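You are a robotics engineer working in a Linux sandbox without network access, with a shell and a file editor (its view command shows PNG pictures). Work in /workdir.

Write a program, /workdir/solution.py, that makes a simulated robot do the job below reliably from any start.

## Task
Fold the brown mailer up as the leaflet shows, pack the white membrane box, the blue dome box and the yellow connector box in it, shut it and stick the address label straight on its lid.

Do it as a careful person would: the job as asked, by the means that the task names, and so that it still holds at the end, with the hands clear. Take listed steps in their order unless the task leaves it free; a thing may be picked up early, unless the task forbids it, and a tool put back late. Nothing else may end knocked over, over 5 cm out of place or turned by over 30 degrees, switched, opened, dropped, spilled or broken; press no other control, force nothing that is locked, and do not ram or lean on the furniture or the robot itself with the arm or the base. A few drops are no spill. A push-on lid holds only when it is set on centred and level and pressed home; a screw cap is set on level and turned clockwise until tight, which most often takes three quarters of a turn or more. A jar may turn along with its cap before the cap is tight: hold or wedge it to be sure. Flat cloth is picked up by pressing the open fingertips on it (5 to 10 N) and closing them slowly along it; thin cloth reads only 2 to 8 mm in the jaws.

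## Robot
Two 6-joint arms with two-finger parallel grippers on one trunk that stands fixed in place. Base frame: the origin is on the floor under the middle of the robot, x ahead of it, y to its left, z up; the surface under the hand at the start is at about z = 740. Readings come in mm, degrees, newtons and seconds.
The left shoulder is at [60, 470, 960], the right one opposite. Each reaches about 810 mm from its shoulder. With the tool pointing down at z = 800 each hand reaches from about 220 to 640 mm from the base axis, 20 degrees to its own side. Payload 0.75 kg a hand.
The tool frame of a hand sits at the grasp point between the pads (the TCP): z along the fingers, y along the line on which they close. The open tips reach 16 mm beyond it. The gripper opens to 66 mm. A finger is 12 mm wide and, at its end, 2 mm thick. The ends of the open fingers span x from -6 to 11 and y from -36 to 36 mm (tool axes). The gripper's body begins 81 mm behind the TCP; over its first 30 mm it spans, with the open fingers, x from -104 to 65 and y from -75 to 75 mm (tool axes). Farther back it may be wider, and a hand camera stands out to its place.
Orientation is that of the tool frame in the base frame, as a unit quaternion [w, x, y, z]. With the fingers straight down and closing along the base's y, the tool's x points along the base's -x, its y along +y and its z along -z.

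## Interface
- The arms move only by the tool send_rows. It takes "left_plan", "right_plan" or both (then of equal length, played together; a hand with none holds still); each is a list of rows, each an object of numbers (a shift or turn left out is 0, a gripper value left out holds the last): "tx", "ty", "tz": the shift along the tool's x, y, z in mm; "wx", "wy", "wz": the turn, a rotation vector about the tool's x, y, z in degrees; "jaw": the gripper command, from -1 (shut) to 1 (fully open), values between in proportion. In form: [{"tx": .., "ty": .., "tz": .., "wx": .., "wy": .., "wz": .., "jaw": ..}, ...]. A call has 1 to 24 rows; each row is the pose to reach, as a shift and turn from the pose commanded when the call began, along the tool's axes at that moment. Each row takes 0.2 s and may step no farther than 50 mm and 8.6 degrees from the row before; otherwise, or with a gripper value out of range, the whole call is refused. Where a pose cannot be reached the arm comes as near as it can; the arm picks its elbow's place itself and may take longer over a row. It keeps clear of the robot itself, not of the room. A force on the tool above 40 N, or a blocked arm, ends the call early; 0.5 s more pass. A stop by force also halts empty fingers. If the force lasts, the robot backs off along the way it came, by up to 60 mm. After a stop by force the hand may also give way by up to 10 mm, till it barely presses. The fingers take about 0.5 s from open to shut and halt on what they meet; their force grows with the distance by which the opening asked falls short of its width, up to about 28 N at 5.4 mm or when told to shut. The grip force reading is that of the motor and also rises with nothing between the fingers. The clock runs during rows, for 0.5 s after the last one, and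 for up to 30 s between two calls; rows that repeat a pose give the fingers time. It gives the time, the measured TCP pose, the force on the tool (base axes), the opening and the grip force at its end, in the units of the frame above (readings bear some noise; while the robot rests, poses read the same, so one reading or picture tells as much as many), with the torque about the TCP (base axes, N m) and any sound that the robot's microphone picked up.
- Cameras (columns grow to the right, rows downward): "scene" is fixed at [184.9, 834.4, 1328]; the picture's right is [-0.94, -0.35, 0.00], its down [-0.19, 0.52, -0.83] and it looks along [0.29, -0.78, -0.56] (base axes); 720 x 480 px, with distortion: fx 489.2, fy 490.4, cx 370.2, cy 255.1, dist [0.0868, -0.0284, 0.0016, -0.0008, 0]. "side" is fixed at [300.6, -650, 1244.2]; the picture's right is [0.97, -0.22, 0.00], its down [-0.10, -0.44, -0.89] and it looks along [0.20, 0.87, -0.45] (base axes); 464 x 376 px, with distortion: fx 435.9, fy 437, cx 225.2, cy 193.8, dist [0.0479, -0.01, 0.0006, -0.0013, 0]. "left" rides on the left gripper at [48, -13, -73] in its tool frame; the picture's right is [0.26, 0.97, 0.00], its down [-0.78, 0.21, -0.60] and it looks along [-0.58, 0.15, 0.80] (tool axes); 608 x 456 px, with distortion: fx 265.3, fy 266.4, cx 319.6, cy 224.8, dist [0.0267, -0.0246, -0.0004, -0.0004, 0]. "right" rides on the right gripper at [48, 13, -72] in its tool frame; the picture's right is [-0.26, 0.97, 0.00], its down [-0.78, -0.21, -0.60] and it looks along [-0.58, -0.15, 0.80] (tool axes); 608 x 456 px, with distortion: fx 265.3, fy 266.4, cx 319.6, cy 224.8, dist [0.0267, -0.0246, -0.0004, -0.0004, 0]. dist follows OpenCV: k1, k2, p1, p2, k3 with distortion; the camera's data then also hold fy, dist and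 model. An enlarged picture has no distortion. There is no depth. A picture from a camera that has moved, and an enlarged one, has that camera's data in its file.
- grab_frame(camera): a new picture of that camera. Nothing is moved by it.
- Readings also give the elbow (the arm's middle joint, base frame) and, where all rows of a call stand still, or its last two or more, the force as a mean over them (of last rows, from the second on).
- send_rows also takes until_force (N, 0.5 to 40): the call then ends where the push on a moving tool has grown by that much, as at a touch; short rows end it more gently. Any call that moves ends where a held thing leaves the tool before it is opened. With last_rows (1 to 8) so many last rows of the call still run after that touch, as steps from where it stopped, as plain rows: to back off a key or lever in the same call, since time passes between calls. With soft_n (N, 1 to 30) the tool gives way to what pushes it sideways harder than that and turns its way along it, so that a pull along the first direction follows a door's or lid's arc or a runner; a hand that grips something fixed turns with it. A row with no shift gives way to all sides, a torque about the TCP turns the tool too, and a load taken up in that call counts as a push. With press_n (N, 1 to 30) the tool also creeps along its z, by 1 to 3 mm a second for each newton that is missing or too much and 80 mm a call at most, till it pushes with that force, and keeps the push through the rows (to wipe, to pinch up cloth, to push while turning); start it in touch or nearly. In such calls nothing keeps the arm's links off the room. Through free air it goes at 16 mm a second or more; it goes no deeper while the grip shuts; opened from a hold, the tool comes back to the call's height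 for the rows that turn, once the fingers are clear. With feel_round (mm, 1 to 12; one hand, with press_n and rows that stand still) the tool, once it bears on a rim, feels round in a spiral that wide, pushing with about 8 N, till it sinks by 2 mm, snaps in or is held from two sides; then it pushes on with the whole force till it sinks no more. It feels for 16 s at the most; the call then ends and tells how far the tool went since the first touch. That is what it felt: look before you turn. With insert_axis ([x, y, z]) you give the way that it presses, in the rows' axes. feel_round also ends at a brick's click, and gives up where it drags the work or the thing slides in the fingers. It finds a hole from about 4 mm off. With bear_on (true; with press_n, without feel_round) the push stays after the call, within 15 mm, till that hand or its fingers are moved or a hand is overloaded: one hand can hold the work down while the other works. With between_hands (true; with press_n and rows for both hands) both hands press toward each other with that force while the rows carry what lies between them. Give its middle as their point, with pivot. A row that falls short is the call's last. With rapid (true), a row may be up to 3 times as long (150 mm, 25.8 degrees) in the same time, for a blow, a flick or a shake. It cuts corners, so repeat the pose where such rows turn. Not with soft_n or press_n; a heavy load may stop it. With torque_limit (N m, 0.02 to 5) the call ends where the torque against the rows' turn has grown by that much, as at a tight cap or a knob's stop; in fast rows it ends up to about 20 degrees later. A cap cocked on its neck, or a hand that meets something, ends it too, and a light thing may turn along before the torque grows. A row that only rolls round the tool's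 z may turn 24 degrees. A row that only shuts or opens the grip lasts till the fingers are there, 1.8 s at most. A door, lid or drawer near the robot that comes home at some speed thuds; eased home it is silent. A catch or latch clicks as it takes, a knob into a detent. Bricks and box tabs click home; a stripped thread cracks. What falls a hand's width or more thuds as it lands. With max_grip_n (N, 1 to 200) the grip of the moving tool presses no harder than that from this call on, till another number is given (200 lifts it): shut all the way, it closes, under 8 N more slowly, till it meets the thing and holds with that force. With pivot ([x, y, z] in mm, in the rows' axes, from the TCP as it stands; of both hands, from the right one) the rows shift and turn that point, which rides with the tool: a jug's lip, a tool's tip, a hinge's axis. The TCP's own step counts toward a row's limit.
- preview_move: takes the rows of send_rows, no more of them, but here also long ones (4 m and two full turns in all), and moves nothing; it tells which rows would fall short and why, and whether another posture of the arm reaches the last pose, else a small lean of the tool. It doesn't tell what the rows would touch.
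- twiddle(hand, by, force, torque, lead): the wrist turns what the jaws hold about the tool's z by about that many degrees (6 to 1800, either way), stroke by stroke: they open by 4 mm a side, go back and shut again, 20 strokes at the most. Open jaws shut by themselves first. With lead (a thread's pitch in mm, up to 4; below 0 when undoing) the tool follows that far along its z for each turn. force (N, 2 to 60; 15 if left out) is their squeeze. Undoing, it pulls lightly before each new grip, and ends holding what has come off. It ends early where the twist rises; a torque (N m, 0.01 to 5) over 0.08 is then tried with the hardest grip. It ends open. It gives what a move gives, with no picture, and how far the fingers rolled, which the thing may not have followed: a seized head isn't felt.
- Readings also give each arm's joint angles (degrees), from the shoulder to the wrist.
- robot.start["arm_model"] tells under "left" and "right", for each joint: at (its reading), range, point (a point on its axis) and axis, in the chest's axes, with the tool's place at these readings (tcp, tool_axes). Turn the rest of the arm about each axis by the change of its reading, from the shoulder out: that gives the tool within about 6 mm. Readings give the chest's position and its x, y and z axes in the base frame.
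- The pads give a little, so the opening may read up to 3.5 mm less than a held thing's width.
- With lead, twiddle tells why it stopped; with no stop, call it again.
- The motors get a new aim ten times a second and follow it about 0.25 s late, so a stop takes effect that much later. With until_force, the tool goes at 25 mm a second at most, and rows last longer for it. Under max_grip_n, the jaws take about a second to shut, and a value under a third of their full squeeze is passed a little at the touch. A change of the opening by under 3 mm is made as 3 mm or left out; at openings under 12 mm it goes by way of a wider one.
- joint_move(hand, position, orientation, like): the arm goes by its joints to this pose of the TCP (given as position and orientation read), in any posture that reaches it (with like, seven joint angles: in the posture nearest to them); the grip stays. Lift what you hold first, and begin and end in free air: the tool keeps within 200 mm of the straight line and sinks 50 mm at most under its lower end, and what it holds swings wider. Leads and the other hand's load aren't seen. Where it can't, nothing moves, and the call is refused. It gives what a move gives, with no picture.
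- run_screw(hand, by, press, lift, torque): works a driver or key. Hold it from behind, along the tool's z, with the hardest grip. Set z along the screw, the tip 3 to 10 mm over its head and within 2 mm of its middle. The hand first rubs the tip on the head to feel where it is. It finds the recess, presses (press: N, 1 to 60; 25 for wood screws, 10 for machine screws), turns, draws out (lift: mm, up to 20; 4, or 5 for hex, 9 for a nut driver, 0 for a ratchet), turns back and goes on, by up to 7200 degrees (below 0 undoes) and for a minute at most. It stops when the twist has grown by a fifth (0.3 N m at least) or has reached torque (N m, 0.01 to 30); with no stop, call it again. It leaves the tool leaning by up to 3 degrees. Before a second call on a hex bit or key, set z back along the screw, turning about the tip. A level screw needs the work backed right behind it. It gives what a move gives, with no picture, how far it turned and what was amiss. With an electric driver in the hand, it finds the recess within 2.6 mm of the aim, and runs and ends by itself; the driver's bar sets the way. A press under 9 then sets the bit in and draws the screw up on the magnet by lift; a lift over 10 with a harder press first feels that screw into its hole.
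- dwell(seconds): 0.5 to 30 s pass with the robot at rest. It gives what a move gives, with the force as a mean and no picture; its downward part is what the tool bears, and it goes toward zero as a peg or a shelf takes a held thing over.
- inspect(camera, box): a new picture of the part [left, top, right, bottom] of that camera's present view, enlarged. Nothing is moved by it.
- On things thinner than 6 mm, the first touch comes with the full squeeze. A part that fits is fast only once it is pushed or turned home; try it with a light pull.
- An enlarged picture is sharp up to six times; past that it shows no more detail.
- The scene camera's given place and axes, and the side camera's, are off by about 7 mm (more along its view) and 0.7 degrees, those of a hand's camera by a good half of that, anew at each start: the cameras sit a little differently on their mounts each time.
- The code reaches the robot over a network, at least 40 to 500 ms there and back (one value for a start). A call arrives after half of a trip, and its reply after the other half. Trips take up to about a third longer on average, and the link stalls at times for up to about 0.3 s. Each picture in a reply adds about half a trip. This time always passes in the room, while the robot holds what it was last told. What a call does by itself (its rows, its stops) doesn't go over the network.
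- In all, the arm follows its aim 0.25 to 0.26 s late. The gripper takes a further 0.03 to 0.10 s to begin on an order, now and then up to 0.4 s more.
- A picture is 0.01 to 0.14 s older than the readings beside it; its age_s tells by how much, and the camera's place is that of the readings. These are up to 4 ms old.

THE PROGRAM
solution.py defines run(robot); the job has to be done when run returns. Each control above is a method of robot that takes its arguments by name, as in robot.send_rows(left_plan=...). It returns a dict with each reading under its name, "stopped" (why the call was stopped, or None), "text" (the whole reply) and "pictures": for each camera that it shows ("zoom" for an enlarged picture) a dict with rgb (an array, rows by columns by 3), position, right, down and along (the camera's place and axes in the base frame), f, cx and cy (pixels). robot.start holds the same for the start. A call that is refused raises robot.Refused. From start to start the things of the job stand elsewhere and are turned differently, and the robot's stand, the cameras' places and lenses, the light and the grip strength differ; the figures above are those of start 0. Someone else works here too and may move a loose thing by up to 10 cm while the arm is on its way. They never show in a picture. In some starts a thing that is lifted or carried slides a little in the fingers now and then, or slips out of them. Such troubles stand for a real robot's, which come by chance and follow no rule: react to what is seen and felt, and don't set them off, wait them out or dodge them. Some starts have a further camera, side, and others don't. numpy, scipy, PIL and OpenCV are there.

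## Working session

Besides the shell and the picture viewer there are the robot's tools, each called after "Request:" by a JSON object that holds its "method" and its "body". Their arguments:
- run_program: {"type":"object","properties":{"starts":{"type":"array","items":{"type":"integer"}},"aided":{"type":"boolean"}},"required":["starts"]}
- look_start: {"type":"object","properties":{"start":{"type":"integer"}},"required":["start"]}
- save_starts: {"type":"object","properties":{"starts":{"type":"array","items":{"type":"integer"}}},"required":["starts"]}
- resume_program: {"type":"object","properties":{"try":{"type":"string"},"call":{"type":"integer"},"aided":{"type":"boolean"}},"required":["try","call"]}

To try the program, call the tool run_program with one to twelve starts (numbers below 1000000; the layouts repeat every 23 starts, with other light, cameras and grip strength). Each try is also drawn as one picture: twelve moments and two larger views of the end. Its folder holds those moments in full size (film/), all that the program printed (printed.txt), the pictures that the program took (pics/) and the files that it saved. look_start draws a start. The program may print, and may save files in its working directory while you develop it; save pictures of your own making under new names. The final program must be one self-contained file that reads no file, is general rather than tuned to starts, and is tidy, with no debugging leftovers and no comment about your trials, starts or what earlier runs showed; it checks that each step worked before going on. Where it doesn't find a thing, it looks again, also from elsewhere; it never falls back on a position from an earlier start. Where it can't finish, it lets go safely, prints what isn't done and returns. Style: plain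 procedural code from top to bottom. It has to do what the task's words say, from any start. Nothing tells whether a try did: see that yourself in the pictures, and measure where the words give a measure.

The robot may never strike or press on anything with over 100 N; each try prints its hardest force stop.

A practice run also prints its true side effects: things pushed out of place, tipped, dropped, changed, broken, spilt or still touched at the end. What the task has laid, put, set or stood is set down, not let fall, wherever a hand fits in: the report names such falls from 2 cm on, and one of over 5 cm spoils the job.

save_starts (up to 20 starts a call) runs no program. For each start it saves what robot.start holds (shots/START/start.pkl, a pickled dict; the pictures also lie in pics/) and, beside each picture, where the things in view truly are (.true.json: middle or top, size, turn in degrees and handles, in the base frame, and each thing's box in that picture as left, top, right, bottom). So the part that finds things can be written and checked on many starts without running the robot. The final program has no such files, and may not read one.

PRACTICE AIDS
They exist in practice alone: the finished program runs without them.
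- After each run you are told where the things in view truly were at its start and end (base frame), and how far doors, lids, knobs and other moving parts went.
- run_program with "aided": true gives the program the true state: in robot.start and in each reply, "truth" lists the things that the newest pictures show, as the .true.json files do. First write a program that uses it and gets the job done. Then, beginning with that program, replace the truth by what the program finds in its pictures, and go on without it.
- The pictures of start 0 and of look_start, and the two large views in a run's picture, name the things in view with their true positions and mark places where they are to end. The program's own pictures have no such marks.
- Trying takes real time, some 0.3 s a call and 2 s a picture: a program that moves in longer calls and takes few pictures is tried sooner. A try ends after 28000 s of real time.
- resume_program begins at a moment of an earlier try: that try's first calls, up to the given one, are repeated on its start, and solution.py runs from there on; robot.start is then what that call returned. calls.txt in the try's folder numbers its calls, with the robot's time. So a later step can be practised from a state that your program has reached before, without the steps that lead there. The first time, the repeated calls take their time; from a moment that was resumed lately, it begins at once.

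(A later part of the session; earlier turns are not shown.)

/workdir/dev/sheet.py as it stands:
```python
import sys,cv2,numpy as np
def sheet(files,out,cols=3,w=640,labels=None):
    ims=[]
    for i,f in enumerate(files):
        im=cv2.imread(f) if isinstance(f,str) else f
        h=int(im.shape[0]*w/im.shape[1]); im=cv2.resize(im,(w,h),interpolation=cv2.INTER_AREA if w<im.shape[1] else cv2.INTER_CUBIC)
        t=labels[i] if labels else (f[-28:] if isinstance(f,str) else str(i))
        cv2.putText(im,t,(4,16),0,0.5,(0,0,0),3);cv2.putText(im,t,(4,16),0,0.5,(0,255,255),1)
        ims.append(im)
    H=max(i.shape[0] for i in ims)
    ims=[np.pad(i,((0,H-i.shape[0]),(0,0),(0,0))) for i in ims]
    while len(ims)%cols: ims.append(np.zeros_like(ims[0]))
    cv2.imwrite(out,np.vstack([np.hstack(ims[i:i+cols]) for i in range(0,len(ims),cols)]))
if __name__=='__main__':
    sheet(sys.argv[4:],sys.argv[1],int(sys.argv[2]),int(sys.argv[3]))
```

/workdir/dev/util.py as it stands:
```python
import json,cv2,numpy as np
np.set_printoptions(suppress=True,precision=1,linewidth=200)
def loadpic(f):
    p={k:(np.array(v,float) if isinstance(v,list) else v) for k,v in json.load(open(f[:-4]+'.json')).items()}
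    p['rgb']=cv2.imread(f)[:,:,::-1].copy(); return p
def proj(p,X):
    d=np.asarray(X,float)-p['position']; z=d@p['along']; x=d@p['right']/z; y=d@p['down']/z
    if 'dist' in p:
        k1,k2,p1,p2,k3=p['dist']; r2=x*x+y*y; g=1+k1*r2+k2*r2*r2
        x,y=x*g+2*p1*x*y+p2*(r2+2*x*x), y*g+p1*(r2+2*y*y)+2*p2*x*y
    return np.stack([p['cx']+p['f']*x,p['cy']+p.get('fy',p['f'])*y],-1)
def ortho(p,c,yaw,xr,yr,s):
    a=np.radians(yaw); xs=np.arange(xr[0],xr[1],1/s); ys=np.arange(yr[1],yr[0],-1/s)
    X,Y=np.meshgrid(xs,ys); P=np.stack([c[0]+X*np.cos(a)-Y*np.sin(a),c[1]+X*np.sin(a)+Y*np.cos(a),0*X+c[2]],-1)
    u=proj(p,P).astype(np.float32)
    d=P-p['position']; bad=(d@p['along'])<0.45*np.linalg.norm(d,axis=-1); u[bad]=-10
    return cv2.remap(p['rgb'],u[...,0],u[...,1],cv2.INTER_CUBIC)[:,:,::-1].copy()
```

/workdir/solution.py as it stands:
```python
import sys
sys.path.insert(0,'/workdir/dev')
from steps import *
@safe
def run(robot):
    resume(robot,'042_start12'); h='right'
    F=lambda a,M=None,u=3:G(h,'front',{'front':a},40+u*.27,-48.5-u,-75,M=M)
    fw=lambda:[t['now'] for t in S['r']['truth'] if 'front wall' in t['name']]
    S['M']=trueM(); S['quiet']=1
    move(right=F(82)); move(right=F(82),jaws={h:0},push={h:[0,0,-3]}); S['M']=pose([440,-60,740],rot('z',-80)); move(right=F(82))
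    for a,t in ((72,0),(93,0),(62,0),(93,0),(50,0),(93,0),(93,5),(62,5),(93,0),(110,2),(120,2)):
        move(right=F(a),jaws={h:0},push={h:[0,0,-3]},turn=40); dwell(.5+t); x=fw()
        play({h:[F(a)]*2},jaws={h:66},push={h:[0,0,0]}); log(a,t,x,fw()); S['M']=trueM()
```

```bash
cd /workdir; ls dev; ls runs | tail -5
```

```text
__pycache__
arm.py
boxmodel.py
d2.py
d3.py
design.py
dry.py
dryr.py
e032.py
flatfit.py
geo.py
kin.py
lab.py
last.sh
out.txt
sheet.py
states.pkl
steps.py
truths.py
util.py
044_start12
045_start12
046_start12
047_start12
048_start12
```

```bash
cd /workdir; cat dev/kin.py dev/arm.py dev/lab.py
```

```text
import numpy as np
from scipy.spatial.transform import Rotation as Rot
SHOULDER={'left':np.array([60.,470,960]),'right':np.array([60.,-470,960])}
SIDE={'left':-1,'right':1}
def rot(axis,deg):
    axis={'x':[1,0,0],'y':[0,1,0],'z':[0,0,1]}[axis] if isinstance(axis,str) else axis
    return Rot.from_rotvec(np.radians(deg)*np.asarray(axis,float)/np.linalg.norm(axis)).as_matrix()
def rv(R): return Rot.from_matrix(R).as_rotvec(degrees=True)
def unrv(v): return Rot.from_rotvec(v,degrees=True).as_matrix()
def pose(p,R):
    T=np.eye(4);T[:3,:3]=R;T[:3,3]=p;return T
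TOOL0=rot('y',90)
UP=np.hypot(59.55,300); UA=np.degrees(np.arctan2(59.55,300))
def fk(h,q):
    s=SIDE[h]; R=rot('z',s*q[0])@rot('y',q[1]); p=SHOULDER[h]+R@[59.55,0,300]
    R=R@rot('y',q[2]-90); p=p+R@[300,0,0]
    R=R@rot('x',s*q[3])@rot('y',q[4])@rot('x',s*q[5])
    return pose(p+R@[199.8,0,0],R@TOOL0)
def ik(h,T,near=None):
    s=SIDE[h]; w=T[:3,3]-199.8*T[:3,2]-SHOULDER[h]
    a=np.degrees(np.arctan2(w[1],w[0])); d=min(np.linalg.norm(w),UP+300-1e-6)
    lean=np.degrees(np.arctan2(np.hypot(w[0],w[1]),w[2]))
    q1=lean-np.degrees(np.arccos((UP*UP+d*d-9e4)/(2*UP*d)))-UA
    q2=180-np.degrees(np.arccos((UP*UP+9e4-d*d)/(600*UP)))+UA
    W=(rot('z',a)@rot('y',q1+q2-90)).T@T[:3,:3]@TOOL0.T
    e=Rot.from_matrix(W).as_euler('XYX',degrees=True)
    q=np.array([s*a,q1,q2,s*e[0],e[1],s*e[2]])
    if near is not None:
        for i in (3,5): q[i]=near[i]+(q[i]-near[i]+180)%360-180
    return q
def read(r,h):
    o=r[h+'_orientation']; return pose(r[h+'_position'],Rot.from_quat([*o[1:],o[0]]).as_matrix())
def joints(r,h): return np.delete(np.array(r[h+'_joint angles']),2)
def down(spin=0,tilt=0,az=0):
    "fingers down, turned by spin about the vertical, then leant so that they point toward az"
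    return rot([np.sin(np.radians(az)),-np.cos(np.radians(az)),0],tilt)@rot('z',spin)@rot('y',180)
def quat(R):
    q=Rot.from_matrix(R).as_quat(); return [float(v) for v in (q[3],*q[:3])]
def mix(A,B,f):
    return pose(A[:3,3]+f*(B[:3,3]-A[:3,3]),A[:3,:3]@unrv(f*rv(A[:3,:3].T@B[:3,:3])))
def row(C,T,jaw=None):
    D=np.linalg.inv(C)@T
    r=dict(zip(('tx','ty','tz','wx','wy','wz'),map(float,[*D[:3,3],*rv(D[:3,:3])])))
    if jaw is not None: r['jaw']=float(jaw)
    return r
def unit(v): return np.asarray(v,float)/np.linalg.norm(v)
def at(h,p,body,jaw,side=0):
    "mailer-frame pose, written for the right hand and mirrored for the left"
    z=-unit(body); y=unit(jaw-z*(z@jaw)); T=pose(np.array(p,float)-side*y,np.c_[np.cross(y,z),y,z])
    return T if h=='right' else np.diag([-1,1,1,1])@T@np.diag([1,-1,1,1])
def cs(a): return np.cos(np.radians(a))
def sn(a): return np.sin(np.radians(a))
def sph(az,tilt): return np.array([cs(az)*sn(tilt),sn(az)*sn(tilt),cs(tilt)])
from kin import *
HANDS=('left','right')
TIP=pose([4,0,16.5],np.eye(3)); UNTIP=np.linalg.inv(TIP)
DRAG=np.array([.12,.75,.52,.25,.3,.15])
S={'off':{h:np.zeros(6) for h in HANDS},'cmd':{},'goal':{},'way':{h:np.zeros(6) for h in HANDS},'bias':{h:np.zeros(6) for h in HANDS},'sounds':[],'push':{h:np.zeros(3) for h in HANDS}}
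STIFF=np.array([43,265,227,78,37,10.4])
def sag(q):
    u,f=np.sin(np.radians(q[1]+UA)),np.sin(np.radians(q[1]+q[2]))
    return np.array([0,.75*u+.55*f,.6*f,0,0,0])
def lever(h,q):
    p=(fk(h,q)@TIP)[:3,3]
    return np.array([(fk(h,q+d)@TIP)[:3,3]-p for d in np.eye(6)*.01])/np.radians(10)
def tip(h):
    q=joints(S['r'],h); F=fk(h,q)
    T=fk(h,q+S['off'][h]); T[:3,3]+=np.array(S['r'][h+'_position'])-F[:3,3]
    return T@TIP
def jump(h,T):
    C=fk(h,ik(h,T@UNTIP)-S['off'][h]-sag(ik(h,T@UNTIP)))
    S['r']=S['robot'].joint_move(hand=h,position=list(C[:3,3]),orientation=quat(C[:3,:3]))
    S['cmd'][h]=C; S['goal'][h]=T
def span(A,B,speed,turn):
    return max(np.linalg.norm(B[:3,3]-A[:3,3])/speed,np.linalg.norm(rv(A[:3,:3].T@B[:3,:3]))/turn)
def play(paths,jaws={},push={},**kw):
    n=max(len(p) for p in paths.values()); cmds={}
    for h,path in paths.items():
        path=path+[path[-1]]*(n-len(path)); q=joints(S['r'],h); cmds[h]=[]; way=S['way'][h]
        F0=S['push'][h]; F1=S['push'][h]=np.array(push.get(h,F0),float)
        for k,T in enumerate(path):
            qn=ik(h,T@UNTIP,q)-S['off'][h]
            way=np.clip(way+(qn-q)/.12,-1,1); q=qn
            cmds[h].append(fk(h,q-sag(q)+DRAG*way+np.degrees(lever(h,q)@(F0+(F1-F0)*(k+1)/n)/STIFF)))
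        S['way'][h]=way; S['goal'][h]=path[-1]
    was={h:S['r'][h+'_gripper_width'] for h in HANDS}
    for i in range(0,n,24):
        plans={}; far=False
        for h in cmds:
            part=cmds[h][i:i+24]
            plans[h+'_plan']=[row(S['cmd'][h],C,np.interp(i+k+1,[0,n],[was[h],jaws[h]])/33-1 if h in jaws else None) for k,C in enumerate(part)]
            far|=max(span(A,B,49,8.5) for A,B in zip([S['cmd'][h]]+part,part))>1
            S['cmd'][h]=part[-1]
        S['r']=S['robot'].send_rows(**plans,**kw,**({'rapid':True} if far else {}))
        S['moved']=list(cmds); hook()
        if S['r']['stopped'] or any('out of reach' in k for k in S['r']): raise RuntimeError('stop')
def hook(): pass
def move(speed=200,turn=60,jaws={},push={},kw={},**goals):
    goals={h:[S['goal'][h]]+(list(g) if isinstance(g,list) else [g]) for h,g in goals.items()}
    times={h:np.cumsum([0]+[span(A,B,speed,turn)+1e-6 for A,B in zip(g,g[1:])]) for h,g in goals.items()}
    n=int(np.ceil(max(t[-1] for t in times.values())/.2)); paths={}
    for h,g in goals.items():
        at=np.interp(np.arange(1,n+1)/n*times[h][-1],times[h],np.arange(len(g)))
        paths[h]=[mix(g[min(int(a),len(g)-2)],g[min(int(a),len(g)-2)+1],a-min(int(a),len(g)-2)) for a in at]
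    play(paths,jaws,push,**kw)
def swing(jaws={},**goals):
    ends={h:(ik(h,S['goal'][h]@UNTIP,joints(S['r'],h)),ik(h,T@UNTIP)) for h,T in goals.items()}
    move(**{h:[fk(h,a+(b-a)*f)@TIP for f in np.linspace(0,1,13)[1:]] for h,(a,b) in ends.items()},jaws=jaws,speed=250,turn=100)
import arm,pickle,time
from arm import *
from util import proj
np.set_printoptions(suppress=True,precision=1,linewidth=220,floatmode='fixed')
OUT=open('out.txt','w'); KEEP=open('states.pkl','wb')
def log(*a): print(*a,file=OUT,flush=True)
def thing(n): 
    for t in S['r']['truth']:
        if t['name']==n: return t
def trueM():
    m=thing('brown mailer'); return pose([*m['centre'][:2],740],rot('z',m['yaw']))
def angles():
    A={''.join(w[0] for w in t['name'].split()[2:]):t['now'] for t in S['r']['truth'] if 'now' in t}; old=S.setdefault('seen',{})
    new={k:v for k,v in A.items() if abs(v-old.get(k,0))>1.2}; old.update(new)
    return ' '.join(sorted('%s=%.0f'%kv for kv in new.items()))
def lowtip(h,T=None):
    T=tip(h) if T is None else T; y=T[:3,1]; w=S['r'][h+'_gripper_width']/2
    return T[:3,3]-np.sign(y[2])*y*w*(abs(y[2])>.2)
def state(tag=''):
    import traceback
    r=S['r']; m=thing('brown mailer'); I=np.linalg.inv(S['M']); ln=[f.lineno for f in traceback.extract_stack() if 'solution' in f.filename]
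    extra=[f'{k}: {str(v)[:90]}' for k,v in r.items() if not k.startswith(('left_','right_','chest','left joints','right joints','stops so')) and k not in('t','text','pictures','truth','arm_model') and v]
    f=lambda v:','.join('%.0f'%x for x in v)
    ms=m and f([*m['centre'],m['yaw'],m['tilt']])
    if not S.get('quiet') or extra: log('%.1f'%r['t'],ln[-1] if ln else '',tag,*[f"{h[0]}{','.join(S.get('fmt','%.0f')%x for x in (I@[*lowtip(h),1])[:3])} e{f((I@tip(h))[:3,3]-(I@S['goal'][h])[:3,3])} w{r[h+'_gripper_width']:.0f}/{r.get(h+'_grip_force',0):.0f} F{f(r.get(h+'_contact_force',[0])[-1:])}" for h in S.get('moved',HANDS)],ms if ms!=S.get('ms') else '',angles(),*extra)
    if not S.get('quiet'): S['ms']=ms
    pickle.dump((r['t'],{k:v for k,v in S.items() if k not in('robot','r','cams')}),KEEP); KEEP.flush()
def zoom(cam,X,w):
    p=S['cams'][cam]; u=proj(p,X); H,W=p['rgb'].shape[:2]; k=w*p['f']/np.linalg.norm(X-p['position'])
    r=S['robot'].inspect(camera=cam,box=[max(0,int(u[0]-k)),max(0,int(u[1]-k*H/W)),min(W,int(u[0]+k)),min(H,int(u[1]+k*H/W))])
    S['r']['truth']=r['truth']
def W(x,y,z): return (S['M']@[x,y,z,1])[:3]
def P(x,y,z,spin=0,tilt=0,az=0,fy=0):
    R=S['M'][:3,:3]@down(spin,tilt,az); return pose(W(x,y,z)-fy*R[:,1],R)
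OFFS={12:{'left':[0.23,-0.21,0.01,-0.18,0.48,3.49],'right':[1.44,0.20,-0.29,-2.36,-1.22,-2.68]}}
def begin(robot,s):
    S['robot']=robot;S['r']=robot.start;S['cams']=pickle.load(open(f'/workdir/shots/{s}/start.pkl','rb'))['pictures']
    S['off']={h:np.array(v) for h,v in OFFS[s].items()}; S['M']=trueM()
    for h in HANDS: jump(h,tip(h))
    arm.hook=state
def V(x,y,z): return S['M'][:3,:3]@[x,y,z]
def cs(a): return np.cos(np.radians(a))
def sn(a): return np.sin(np.radians(a))
def Q(x,y,z,az,tilt,w=66,flip=1,lean=0):
    "jaws in the plane of the lean; place of the lower finger's inner tip edge"
    R=S['M'][:3,:3]@down(az+90*flip,tilt,az)@rot('y',-lean); return pose(W(x,y,z)-flip*w/2*R[:,1],R)
def dwell(t):
    S['r']=S['robot'].dwell(seconds=t); state('dwell')
def hzoom(h,box=(100,120,540,450)):
    S['robot'].inspect(camera=h,box=list(box))
def resume(robot,run):
    S['robot']=robot;S['r']=robot.start;S['cams']=pickle.load(open(f'/workdir/shots/{run.split("start")[1]}/start.pkl','rb'))['pictures']
    f=open(f'/workdir/runs/{run}/states.pkl','rb'); A=[]
    while f.peek(1): A.append(pickle.load(f))
    t,st=min(A,key=lambda a:abs(a[0]-robot.start['t'])); S.update(st); S['quiet']=0; log('resumed',t,robot.start['t']); arm.hook=state
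def safe(f):
    def run(robot):
        try: f(robot)
        except Exception as e:
            import traceback; log('EXC',traceback.format_exc().split('\n')[-4:][0] if not isinstance(e,RuntimeError) else '',repr(e)[:300])
    return run
```

```bash
cd /workdir; cat dev/steps.py; cat runs/047_start12/solution.py; cat dev/last.sh
```

```text
from lab import *
def lift(h,x,y,az,r,flip,lean,top=42,N=10,Pz=20,Fi=1):
    d=min(62-r,14); x-=d*cs(az); y-=d*sn(az); w=d+r+4
    A=lambda z,t,w:Q(x,y,z+5*abs(sn(lean)),az,t,w,flip,lean)
    for k in range(3):
        S['quiet']=1
        move(**{h:[A(70,-3,w),A(12,-3,w)]},jaws={h:w},kw={'max_grip_n':N})
        move(**{h:A(2,-3,w)},speed=25)
        play({h:[A(2,-3,w)]*2},push={h:[0,0,-Pz]})
        play({h:[A(2,-3,w-3)]*2},jaws={h:r-12},push={h:V(-Fi*cs(az),-Fi*sn(az),-Pz)})
        S['quiet']=0
        move(**{h:[A(2+2*sn(t),t,d*cs(t)+np.sqrt(r*r-(d*sn(t))**2)) for t in (top/3,top*2/3,top)]},turn=30)
        ok=S['r'][h+'_gripper_width']>r-6 or 'right_grip_force' not in S['r']
        play({h:[A(4,top,w-8),A(9,top,w-8)]},jaws={h:66},push={h:[0,0,0]})
        move(**{h:[A(35,top,66),A(80,0,66)]})
        S['M']=trueM()
        if ok: break
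def hold(h,x,y,tilt=45,az=0,H=15,w=50):
    s=SIDE[h]; L=lambda z:P(s*x,y,z,90+s*(90-az),tilt,90+s*(90-az))
    move(**{h:[L(70),L(12)]},jaws={h:w})
    move(**{h:L(5)},speed=20); S['goal'][h]=tip(h); move(**{h:tip(h)},push={h:[0,0,-H]})
    S['M']=trueM()
def unhold(h):
    T=S['goal'][h]; play({h:[pose([0,0,z],np.eye(3))@T for z in (2,8)]},push={h:[0,0,0]})
    move(**{h:pose([0,0,70],np.eye(3))@T})
class quiet:
    def __enter__(s): S['quiet']=1
    def __exit__(s,*a): S['quiet']=0
from boxmodel import frames
def G(h,panel,ang,x,y,d,flip=-1,off=0,M=None):
    return (S['M'] if M is None else M)@frames(ang)[panel]@at(h,(x,y,off),(cs(d),sn(d),0),(0,0,flip))
def A(h,p,body,jaw,side=0): return S['M']@at(h,p,body,jaw,side)
def up(T,z): return pose([0,0,z],np.eye(3))@T
def back(T,d): return T@pose([0,0,-d],np.eye(3))
def press(h,T,H=14,w=0):
    with quiet():
        move(**{h:[up(T,70),up(T,8)]},jaws={h:w},kw={'max_grip_n':200})
        move(**{h:T},speed=20); S['goal'][h]=tip(h)
    move(**{h:tip(h)},push={h:[0,0,-H]})
def look(w=200,z=30):
    for c in ('scene','side'):
        if c in S['cams']: zoom(c,W(0,20,z),w)
    a=angles()
    if a: log('   seen',a)
def shift(name,x,y,yaw,h='left'):
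    t=thing(name); c=t['centre']; s=(t['yaw']+90)%180-90; T=pose([c[0],c[1],744],down(s)); U=pose([x,y,744.5],down(yaw))
    with quiet():
        move(**{h:[up(T,70),up(T,25)]},jaws={h:66},kw={'max_grip_n':15}); move(**{h:T},speed=50)
    play({h:[T]*5},jaws={h:t['size'][1]-12})
    move(**{h:[up(T,50),up(U,50),up(U,10),U]},speed=150)
    with quiet():
        play({h:[U]*2},jaws={h:66}); move(**{h:up(U,90)})
def ear(h,wall,a,t=0,e0=0):
    s=1 if wall=='back' else -1; n=h+' '+wall+' ear'; U=lambda p,k=0:A(h,p,(.9-.55*k,-.35*k,1) if s>0 else (.46-.16*k,-.25*k,1),(-1,0,0))
    def E(e):
        F=frames({wall:a,'right '+wall+' ear':e})['right '+wall+' ear']
        return U((F@[122,s*63,-7,1])[:3],min(e/80,1)),1.3*V(*(F[:3,2]*[SIDE[h],1,1]))
    y=s*(62+37*cs(a)+44*sn(-e0))
    with quiet():
        move(**{h:[U((150,y,75)),U((150,y,14)),U((124,y,12))]},jaws={h:0},speed=120)
        move(**{h:[E(e)[0] for e in (0,20,40,60)]},push={h:E(60)[1]},speed=60)
    move(**{h:[E(e)[0] for e in (80,100,120,141)]},push={h:E(130)[1]},speed=60); S['ang'][n]=75
    if t: dwell(t)
    move(**{h:[E(115)[0],up(E(100)[0],45)]},push={h:[0,0,0]})
def fork(h,O,N,y=-8,lean=-.2):
    d=np.subtract(O,N); w=np.hypot(*d)
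    return A(h,((O[0]+N[0])/2,y,(O[1]+N[1])/2),(-d[1]/w,lean,d[0]/w),(d[0],0,d[1])),w

def I(h,a,b,c,s,off=0):
    return S['M']@frames({h+' outer':a,h+' top':b,h+' inner':c})[h+' inner']@at(h,(149+s,-8,off),(1,-.2,0),(0,0,-1))
def flap(h):
    ang=S['ang']; T=A(h,(203,-8,4),(.2,-.2,1),(1,0,0),33)
    with quiet():
        move(**{h:[up(T,60),T]},jaws={h:66},kw={'max_grip_n':200})
    move(**{h:I(h,0,0,82,10)},jaws={h:0},speed=18)
    move(**{h:[I(h,a,0,c,12) for a,c in ((20,65),(45,42),(70,18),(86,0))]},speed=50,push={h:V(-1.5*SIDE[h],0,0)}); ang[h+' outer']=86; ang[h+' inner']=0
    with quiet():
        move(**{h:I(h,86,0,0,12,9)},jaws={h:22},speed=25,push={h:V(-SIDE[h],0,0)})
        move(**{h:I(h,84,0,0,-9.5,9)},speed=50)
    move(**{h:I(h,84,0,0,-9.5)},jaws={h:0},speed=15)
    move(**{h:[I(h,a,b,0,s-6.8) for a,b,s in ((72,15,-3),(60,30,-2),(40,60,0))]},speed=50,push={h:V(2*SIDE[h],0,-2)})
    move(**{h:[I(h,a,b,0,s-6.8) for a,b,s in ((25,78,1),(12,93,2),(7,101,3))]},speed=50,push={h:V(0,0,-3)})
    move(**{h:[I(h,a,b,0,-4) for a,b in ((30,75),(55,48),(84,15),(108,-8))]},speed=60,push={h:V(-3*SIDE[h],0,0)}); dwell(3)
    move(**{h:[I(h,85,8,0,-4),I(h,62,20,0,-4)]},push={h:[0,0,0]},speed=80); ang.update({h+' outer':62,h+' top':20})
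    move(**{h:I(h,62,20,0,2,6)},jaws={h:30},speed=20); move(**{h:I(h,62,20,0,70,6)})
import sys
sys.path.insert(0,'/workdir/dev')
from steps import *
@safe
def run(robot):
    resume(robot,'046_start12'); h='right'; g='left'; ang=S['ang']; S['M']=trueM(); ang['front']=90
    swing(left=A(g,(160,40,90),(.7,0,1),(-1,0,0)))
    ear(g,'back',77,2); ear(g,'front',88,2,-36)
    with quiet(): unhold(h); move(right=A(h,(170,0,110),(.45,-.2,1),(1,0,0))); swing(right=A(h,(160,40,90),(.7,0,1),(-1,0,0)),left=A(g,(150,-10,110),(.45,-.2,1),(1,0,0)))
    S['M']=trueM(); press(g,A(g,(52,-8,3),(.4,-.15,1),(1,0,0)),18)
    ear(h,'back',77,2); ear(h,'front',88,2,-36); S['M']=trueM()
    move(right=A(h,(190,-8,90),(.4,-.1,1),(-1,0,0))); swing(right=A(h,(200,-8,90),(.2,-.2,1),(1,0,0),33))
    flap(h); look(130); S['M']=trueM()
    T,w=fork(h,(142,60),(132,63),0,0)
    move(right=[up(T,55),T],jaws={h:w},speed=100)
    for O,N,k in (((140,40),(95,60),0),((115,37),(70,57),0),((96,38),(58,54),.2),((96,32),(61,43),.6),((96,25),(67,30),1),((96,18),(75,20),1)):
        T,w=fork(h,O,N,-8*k,-.2*k); move(right=T,jaws={h:w},push={h:V(-1.5,0,0)},speed=30,turn=25)
    for w in (14,0): move(right=fork(h,(96,16),(84,16))[0],jaws={h:w},speed=20,push={h:[0,0,0]}); dwell(.5)
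    look(110)
d=$(ls -d /workdir/runs/*/ | tail -1); cd $d; awk 'NR==FNR{if($4!="inspect"&&$4!="grab_frame")c[$2]=$1;next}{if($1 in c)$1="#"c[$1];print}' calls.txt out.txt | tail -n ${1:-100} | cut -c1-220
f=$(ls pics/*.png 2>/dev/null| grep -v 000_ | tail -${4:-12}); [ -n "$f" ] && python3 /workdir/dev/sheet.py /workdir/tmp/a.png ${2:-3} ${3:-450} $f
```

```bash
cd /workdir; cat dev/boxmodel.py dev/geo.py dev/util.py; cat dev/dry.py dev/dryr.py
```

```text
from kin import *
def mirror(P): return [(-x,y) for x,y in P[::-1]]
def both(P): return P+mirror(P)
PANELS={'base':(None,None,None,both([(93.2,-48.5),(93.2,48.5)])),
 'front':('base',(0,-48.5),(-1,0),both([(89.8,-97.5),(89.8,-48.5)])),
 'back':('base',(0,48.5),(1,0),both([(89.8,48.5),(89.8,97.5)])),
 'lid':('back',(0,97.5),(1,0),both([(82,97.5),(82,191)])),
 'tuck':('lid',(0,191),(1,0),both([(77,191),(77,211),(76,217),(72,225),(64,231),(57,232.6)]))}
for n,(par,x,P) in {'front ear':('front',89.8,[(89.8,-95.5),(108.5,-94.5),(133.5,-79.5),(133.5,-55.5),(130,-51),(89.8,-51)]),
 'back ear':('back',89.8,[(89.8,51),(130,51),(133.5,55.5),(133.5,78.5),(108.5,94),(89.8,95)]),
 'wing':('lid',82,[(82,100),(88,101),(94,104),(103,112),(113,126),(121,139.5),(121,169.5),(82,183.5)]),
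 'outer':('base',93.2,[(93.2,-49.7),(142.2,-49.7),(142.2,49.7),(93.2,49.7)]),
 'top':('outer',142.2,[(142.2,-45.7),(149,-45.7),(149,45.7),(142.2,45.7)]),
 'inner':('top',149,[(149,-45.7),(195,-42.7),(195,42.7),(149,45.7)])}.items():
    for h,s in SIDE.items():
        PANELS[h+' '+n]=(par if par in PANELS else h+' '+par,(s*x,0),(0,-s),P if s>0 else mirror(P))
def frames(ang):
    F={'base':pose([0,0,1.5],np.eye(3))}
    for n,(par,p,a,_) in PANELS.items():
        if par:
            R=rot([*a,0],ang.get(n,0)); p=np.array([*p,0.]); F[n]=F[par]@pose(p-R@p,R)
    return F
"offline clearance model"
from kin import *
from scipy.spatial import ConvexHull
import itertools
def box(x,y,z): return np.array(list(itertools.product(x,y,z)),float)
def hull(V,step=8):
    H=ConvexHull(V); pts=[]
    for s in H.simplices:
        a,b,c=V[s]; n=int(max(np.linalg.norm(a-b),np.linalg.norm(a-c),np.linalg.norm(b-c))/step)+1
        pts+=[a+(b-a)*i/n+(c-a)*j/n for i in range(n+1) for j in range(n+1-i)]
    pts=np.array(pts); _,i=np.unique(np.round(pts/step*1.3),axis=0,return_index=True)
    return dict(V=V,eq=np.unique(H.equations.round(5),axis=0),pts=np.r_[V,pts[i]],tri=H.simplices)
FING={s:hull(np.r_[box((-1,9),(0,2*s),(16.5,)),box((-20,29),(3*s,27*s),(-50,)),box((-18,18),(5*s,27*s),(-72,))],5) for s in (1,-1)}
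BODY={'rail':hull(np.r_[box((-25,20),(-75,75),(-72,-96)),box((35,),(-20,20),(-92,-96))]),'motor':hull(box((-38,18),(-17,17),(-96,-132))),
 'd405':hull(np.r_[box((-105,),(-23,23),(-95,)),box((-114,),(-23,23),(-117,)),box((-70,),(-23,23),(-135,)),box((-40,),(-15,15),(-112,-132))]),'wrist':hull(box((-32,28),(-30,30),(-132,-222)),12)}
CAM={h:hull(box((47,67),(s*3,s*23),(-72,-94))) for h,s in SIDE.items()}
FORE=hull(box((0,320),(-32,32),(-22,22)),20)
def parts(h,q,w):
    T=fk(h,q); P={k:(v,T) for k,v in BODY.items()}; P['cam']=(CAM[h],T)
    for s in (1,-1): P['f%+d'%s]=(FING[s],T@pose([0,s*w/2,0],np.eye(3)))
    R=rot('z',SIDE[h]*q[0])@rot('y',q[1]); P['fore']=(FORE,pose(SHOULDER[h]+R@[59.55,0,300],R@rot('y',q[2]-90)))
    return P
def d1(a,b):
    D=np.linalg.inv(b[1])@a[1]; p=a[0]['pts']@D[:3,:3].T+D[:3,3]; e=b[0]['eq']
    return (p@e[:,:3].T+e[:,3]).max(1).min()
def gap(A,B):
    best=(1e9,'','')
    for n,a in A.items():
        ca=a[1][:3,:3]@a[0]['V'].mean(0)+a[1][:3,3]; ra=np.linalg.norm(a[0]['V']-a[0]['V'].mean(0),axis=1).max()
        for m,b in B.items():
            cb=b[1][:3,:3]@b[0]['V'].mean(0)+b[1][:3,3]; rb=np.linalg.norm(b[0]['V']-b[0]['V'].mean(0),axis=1).max()
            if np.linalg.norm(ca-cb)-ra-rb>min(best[0],60): continue
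            d=d1(a,b) if rb>300 else min(d1(a,b),d1(b,a))
            if d<best[0]: best=(d,n,m)
    return best
PLAT={'platform':(hull(box((-300,170),(-600,600),(795,833)),400),np.eye(4))}
TABLE={'table':(hull(box((200,900),(-600,600),(700,740)),400),np.eye(4))}
def report(qs,ws,extra={}):
    P={h:parts(h,qs[h],ws[h]) for h in qs}; out=[]
    if len(P)==2: out.append(('hands',*gap(P['left'],P['right'])))
    for h in P:
        out.append((h,*gap(P[h],PLAT))); out.append((h,*gap({k:v for k,v in P[h].items() if k[0:2] not in('f+','f-')},{**TABLE,**extra})))
        q=qs[h]; out.append((h,min(70-q[1],q[2]-11,175-abs(q[3]),126-q[4],abs(q[4]),175-abs(q[5]))*2,'joint',str(q.round())))
    return out
from boxmodel import PANELS,frames
CARD={n:hull(np.array([(x,y,z) for x,y in v[3] for z in (-1.5,1.5)]),10) for n,v in PANELS.items()}
def card(M,ang): return {n:(CARD[n],M@F) for n,F in frames(ang).items()}
import json,cv2,numpy as np
np.set_printoptions(suppress=True,precision=1,linewidth=200)
def loadpic(f):
    p={k:(np.array(v,float) if isinstance(v,list) else v) for k,v in json.load(open(f[:-4]+'.json')).items()}
    p['rgb']=cv2.imread(f)[:,:,::-1].copy(); return p
def proj(p,X):
    d=np.asarray(X,float)-p['position']; z=d@p['along']; x=d@p['right']/z; y=d@p['down']/z
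    if 'dist' in p:
        k1,k2,p1,p2,k3=p['dist']; r2=x*x+y*y; g=1+k1*r2+k2*r2*r2
        x,y=x*g+2*p1*x*y+p2*(r2+2*x*x), y*g+p1*(r2+2*y*y)+2*p2*x*y
    return np.stack([p['cx']+p['f']*x,p['cy']+p.get('fy',p['f'])*y],-1)
def ortho(p,c,yaw,xr,yr,s):
    a=np.radians(yaw); xs=np.arange(xr[0],xr[1],1/s); ys=np.arange(yr[1],yr[0],-1/s)
    X,Y=np.meshgrid(xs,ys); P=np.stack([c[0]+X*np.cos(a)-Y*np.sin(a),c[1]+X*np.sin(a)+Y*np.cos(a),0*X+c[2]],-1)
    u=proj(p,P).astype(np.float32)
    d=P-p['position']; bad=(d@p['along'])<0.45*np.linalg.norm(d,axis=-1); u[bad]=-10
    return cv2.remap(p['rgb'],u[...,0],u[...,1],cv2.INTER_CUBIC)[:,:,::-1].copy()
"dry run of solution.py on a perfect robot: clearances and limits only"
import sys,os,pickle
sys.path[:0]=['/workdir/dev','/workdir']; os.chdir('/workdir/tmp')
from geo import *
import truths
s=int(sys.argv[1])
SEEN=set()
class Fake:
    def __init__(self):
        self.start=pickle.load(open(f'/workdir/shots/{s}/start.pkl','rb')); self.start['truth']=list(truths.truth(s).values())
        self.q={h:joints(self.start,h) for h in SIDE}; self.c={h:fk(h,self.q[h]) for h in SIDE}; self.w={h:66 for h in SIDE}; self.t=0;self.n=0
    def rep(self):
        r={'t':self.t,'truth':self.start['truth'],'stopped':None,'text':''}
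        for h in SIDE:
            r[h+'_joint angles']=list(np.insert(self.q[h],2,0)); r[h+'_position']=fk(h,self.q[h])[:3,3]; r[h+'_gripper_width']=self.w[h]
        return r
    def check(self,W):
        import traceback
        ln=[f.lineno for f in traceback.extract_stack() if 'solution' in f.filename]
        bad=[f'{w[0]} {w[2]}-{w[3]} {w[1]:.0f}' for w in W.values() if w[1]<(30 if w[2]=="joint" else 8)]
        bad=[b for b in bad if b not in SEEN]; SEEN.update(bad)
        if bad: print('line',ln,*bad,sep=' | ')
    def joint_move(self,hand,position,orientation,**k):
        self.c[hand]=read({'h_position':position,'h_orientation':orientation},'h'); self.q[hand]=ik(hand,self.c[hand]); self.t+=2; return self.rep()
    def send_rows(self,**k):
        import arm
        H=[h for h in SIDE if h+'_plan' in k]; c0=dict(self.c); W={}; n=len(k[H[0]+'_plan'])
        for i in range(n):
            for h in H:
                r=k[h+'_plan'][i]; self.c[h]=c0[h]@pose([r['tx'],r['ty'],r['tz']],unrv([r['wx'],r['wy'],r['wz']]))
                q=ik(h,self.c[h],self.q[h]); q=q+arm.sag(q)-np.degrees(arm.lever(h,q)@arm.S['push'][h]/arm.STIFF); self.q[h]=np.clip(self.q[h],q-arm.DRAG,q+arm.DRAG)
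                if 'jaw' in r: self.w[h]=33*(r['jaw']+1)
            if (n-1-i)%2==0:
              for j,w in enumerate(report({h:self.q[h]+arm.S['off'][h] for h in SIDE},self.w,card(arm.S['M'],arm.S.get('ang',{})))):
                if j not in W or w[1]<W[j][1]: W[j]=w
        self.check(W); self.t+=.2*n+.6; return self.rep()
    def inspect(self,**k): return self.rep()
    def grab_frame(self,**k): return self.rep()
    def dwell(self,seconds): self.t+=seconds; return self.rep()
import solution
f=Fake(); solution.run(f); print('time',round(f.t))
"dry run from a resume point: dryr.py run call"
import sys,pickle,re
run,call=sys.argv[1:3]; sys.argv[1]=run.split('start')[1]
src=open('/workdir/dev/dry.py').read().split('import solution')[0]; exec(src)
t=[float(l.split()[1]) for l in open(f'/workdir/runs/{run}/calls.txt') if l.split()[0]==call][0]
f=open(f'/workdir/runs/{run}/states.pkl','rb'); A=[]
while f.peek(1): A.append(pickle.load(f))
st=min(A,key=lambda a:abs(a[0]-t))[1]
F=Fake(); F.t=t
for h in SIDE: F.c[h]=st['cmd'][h]; F.q[h]=ik(h,F.c[h])
for th in F.start['truth']:
    if th['name']=='brown mailer': th['centre']=list(st['M'][:3,3]); th['yaw']=rv(st['M'][:3,:3])[2]
F.start={**F.start,**F.rep()}
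import solution
solution.run(F); print('time',round(F.t)); print(*[l for l in open('out.txt') if 'EXC' in l])
```

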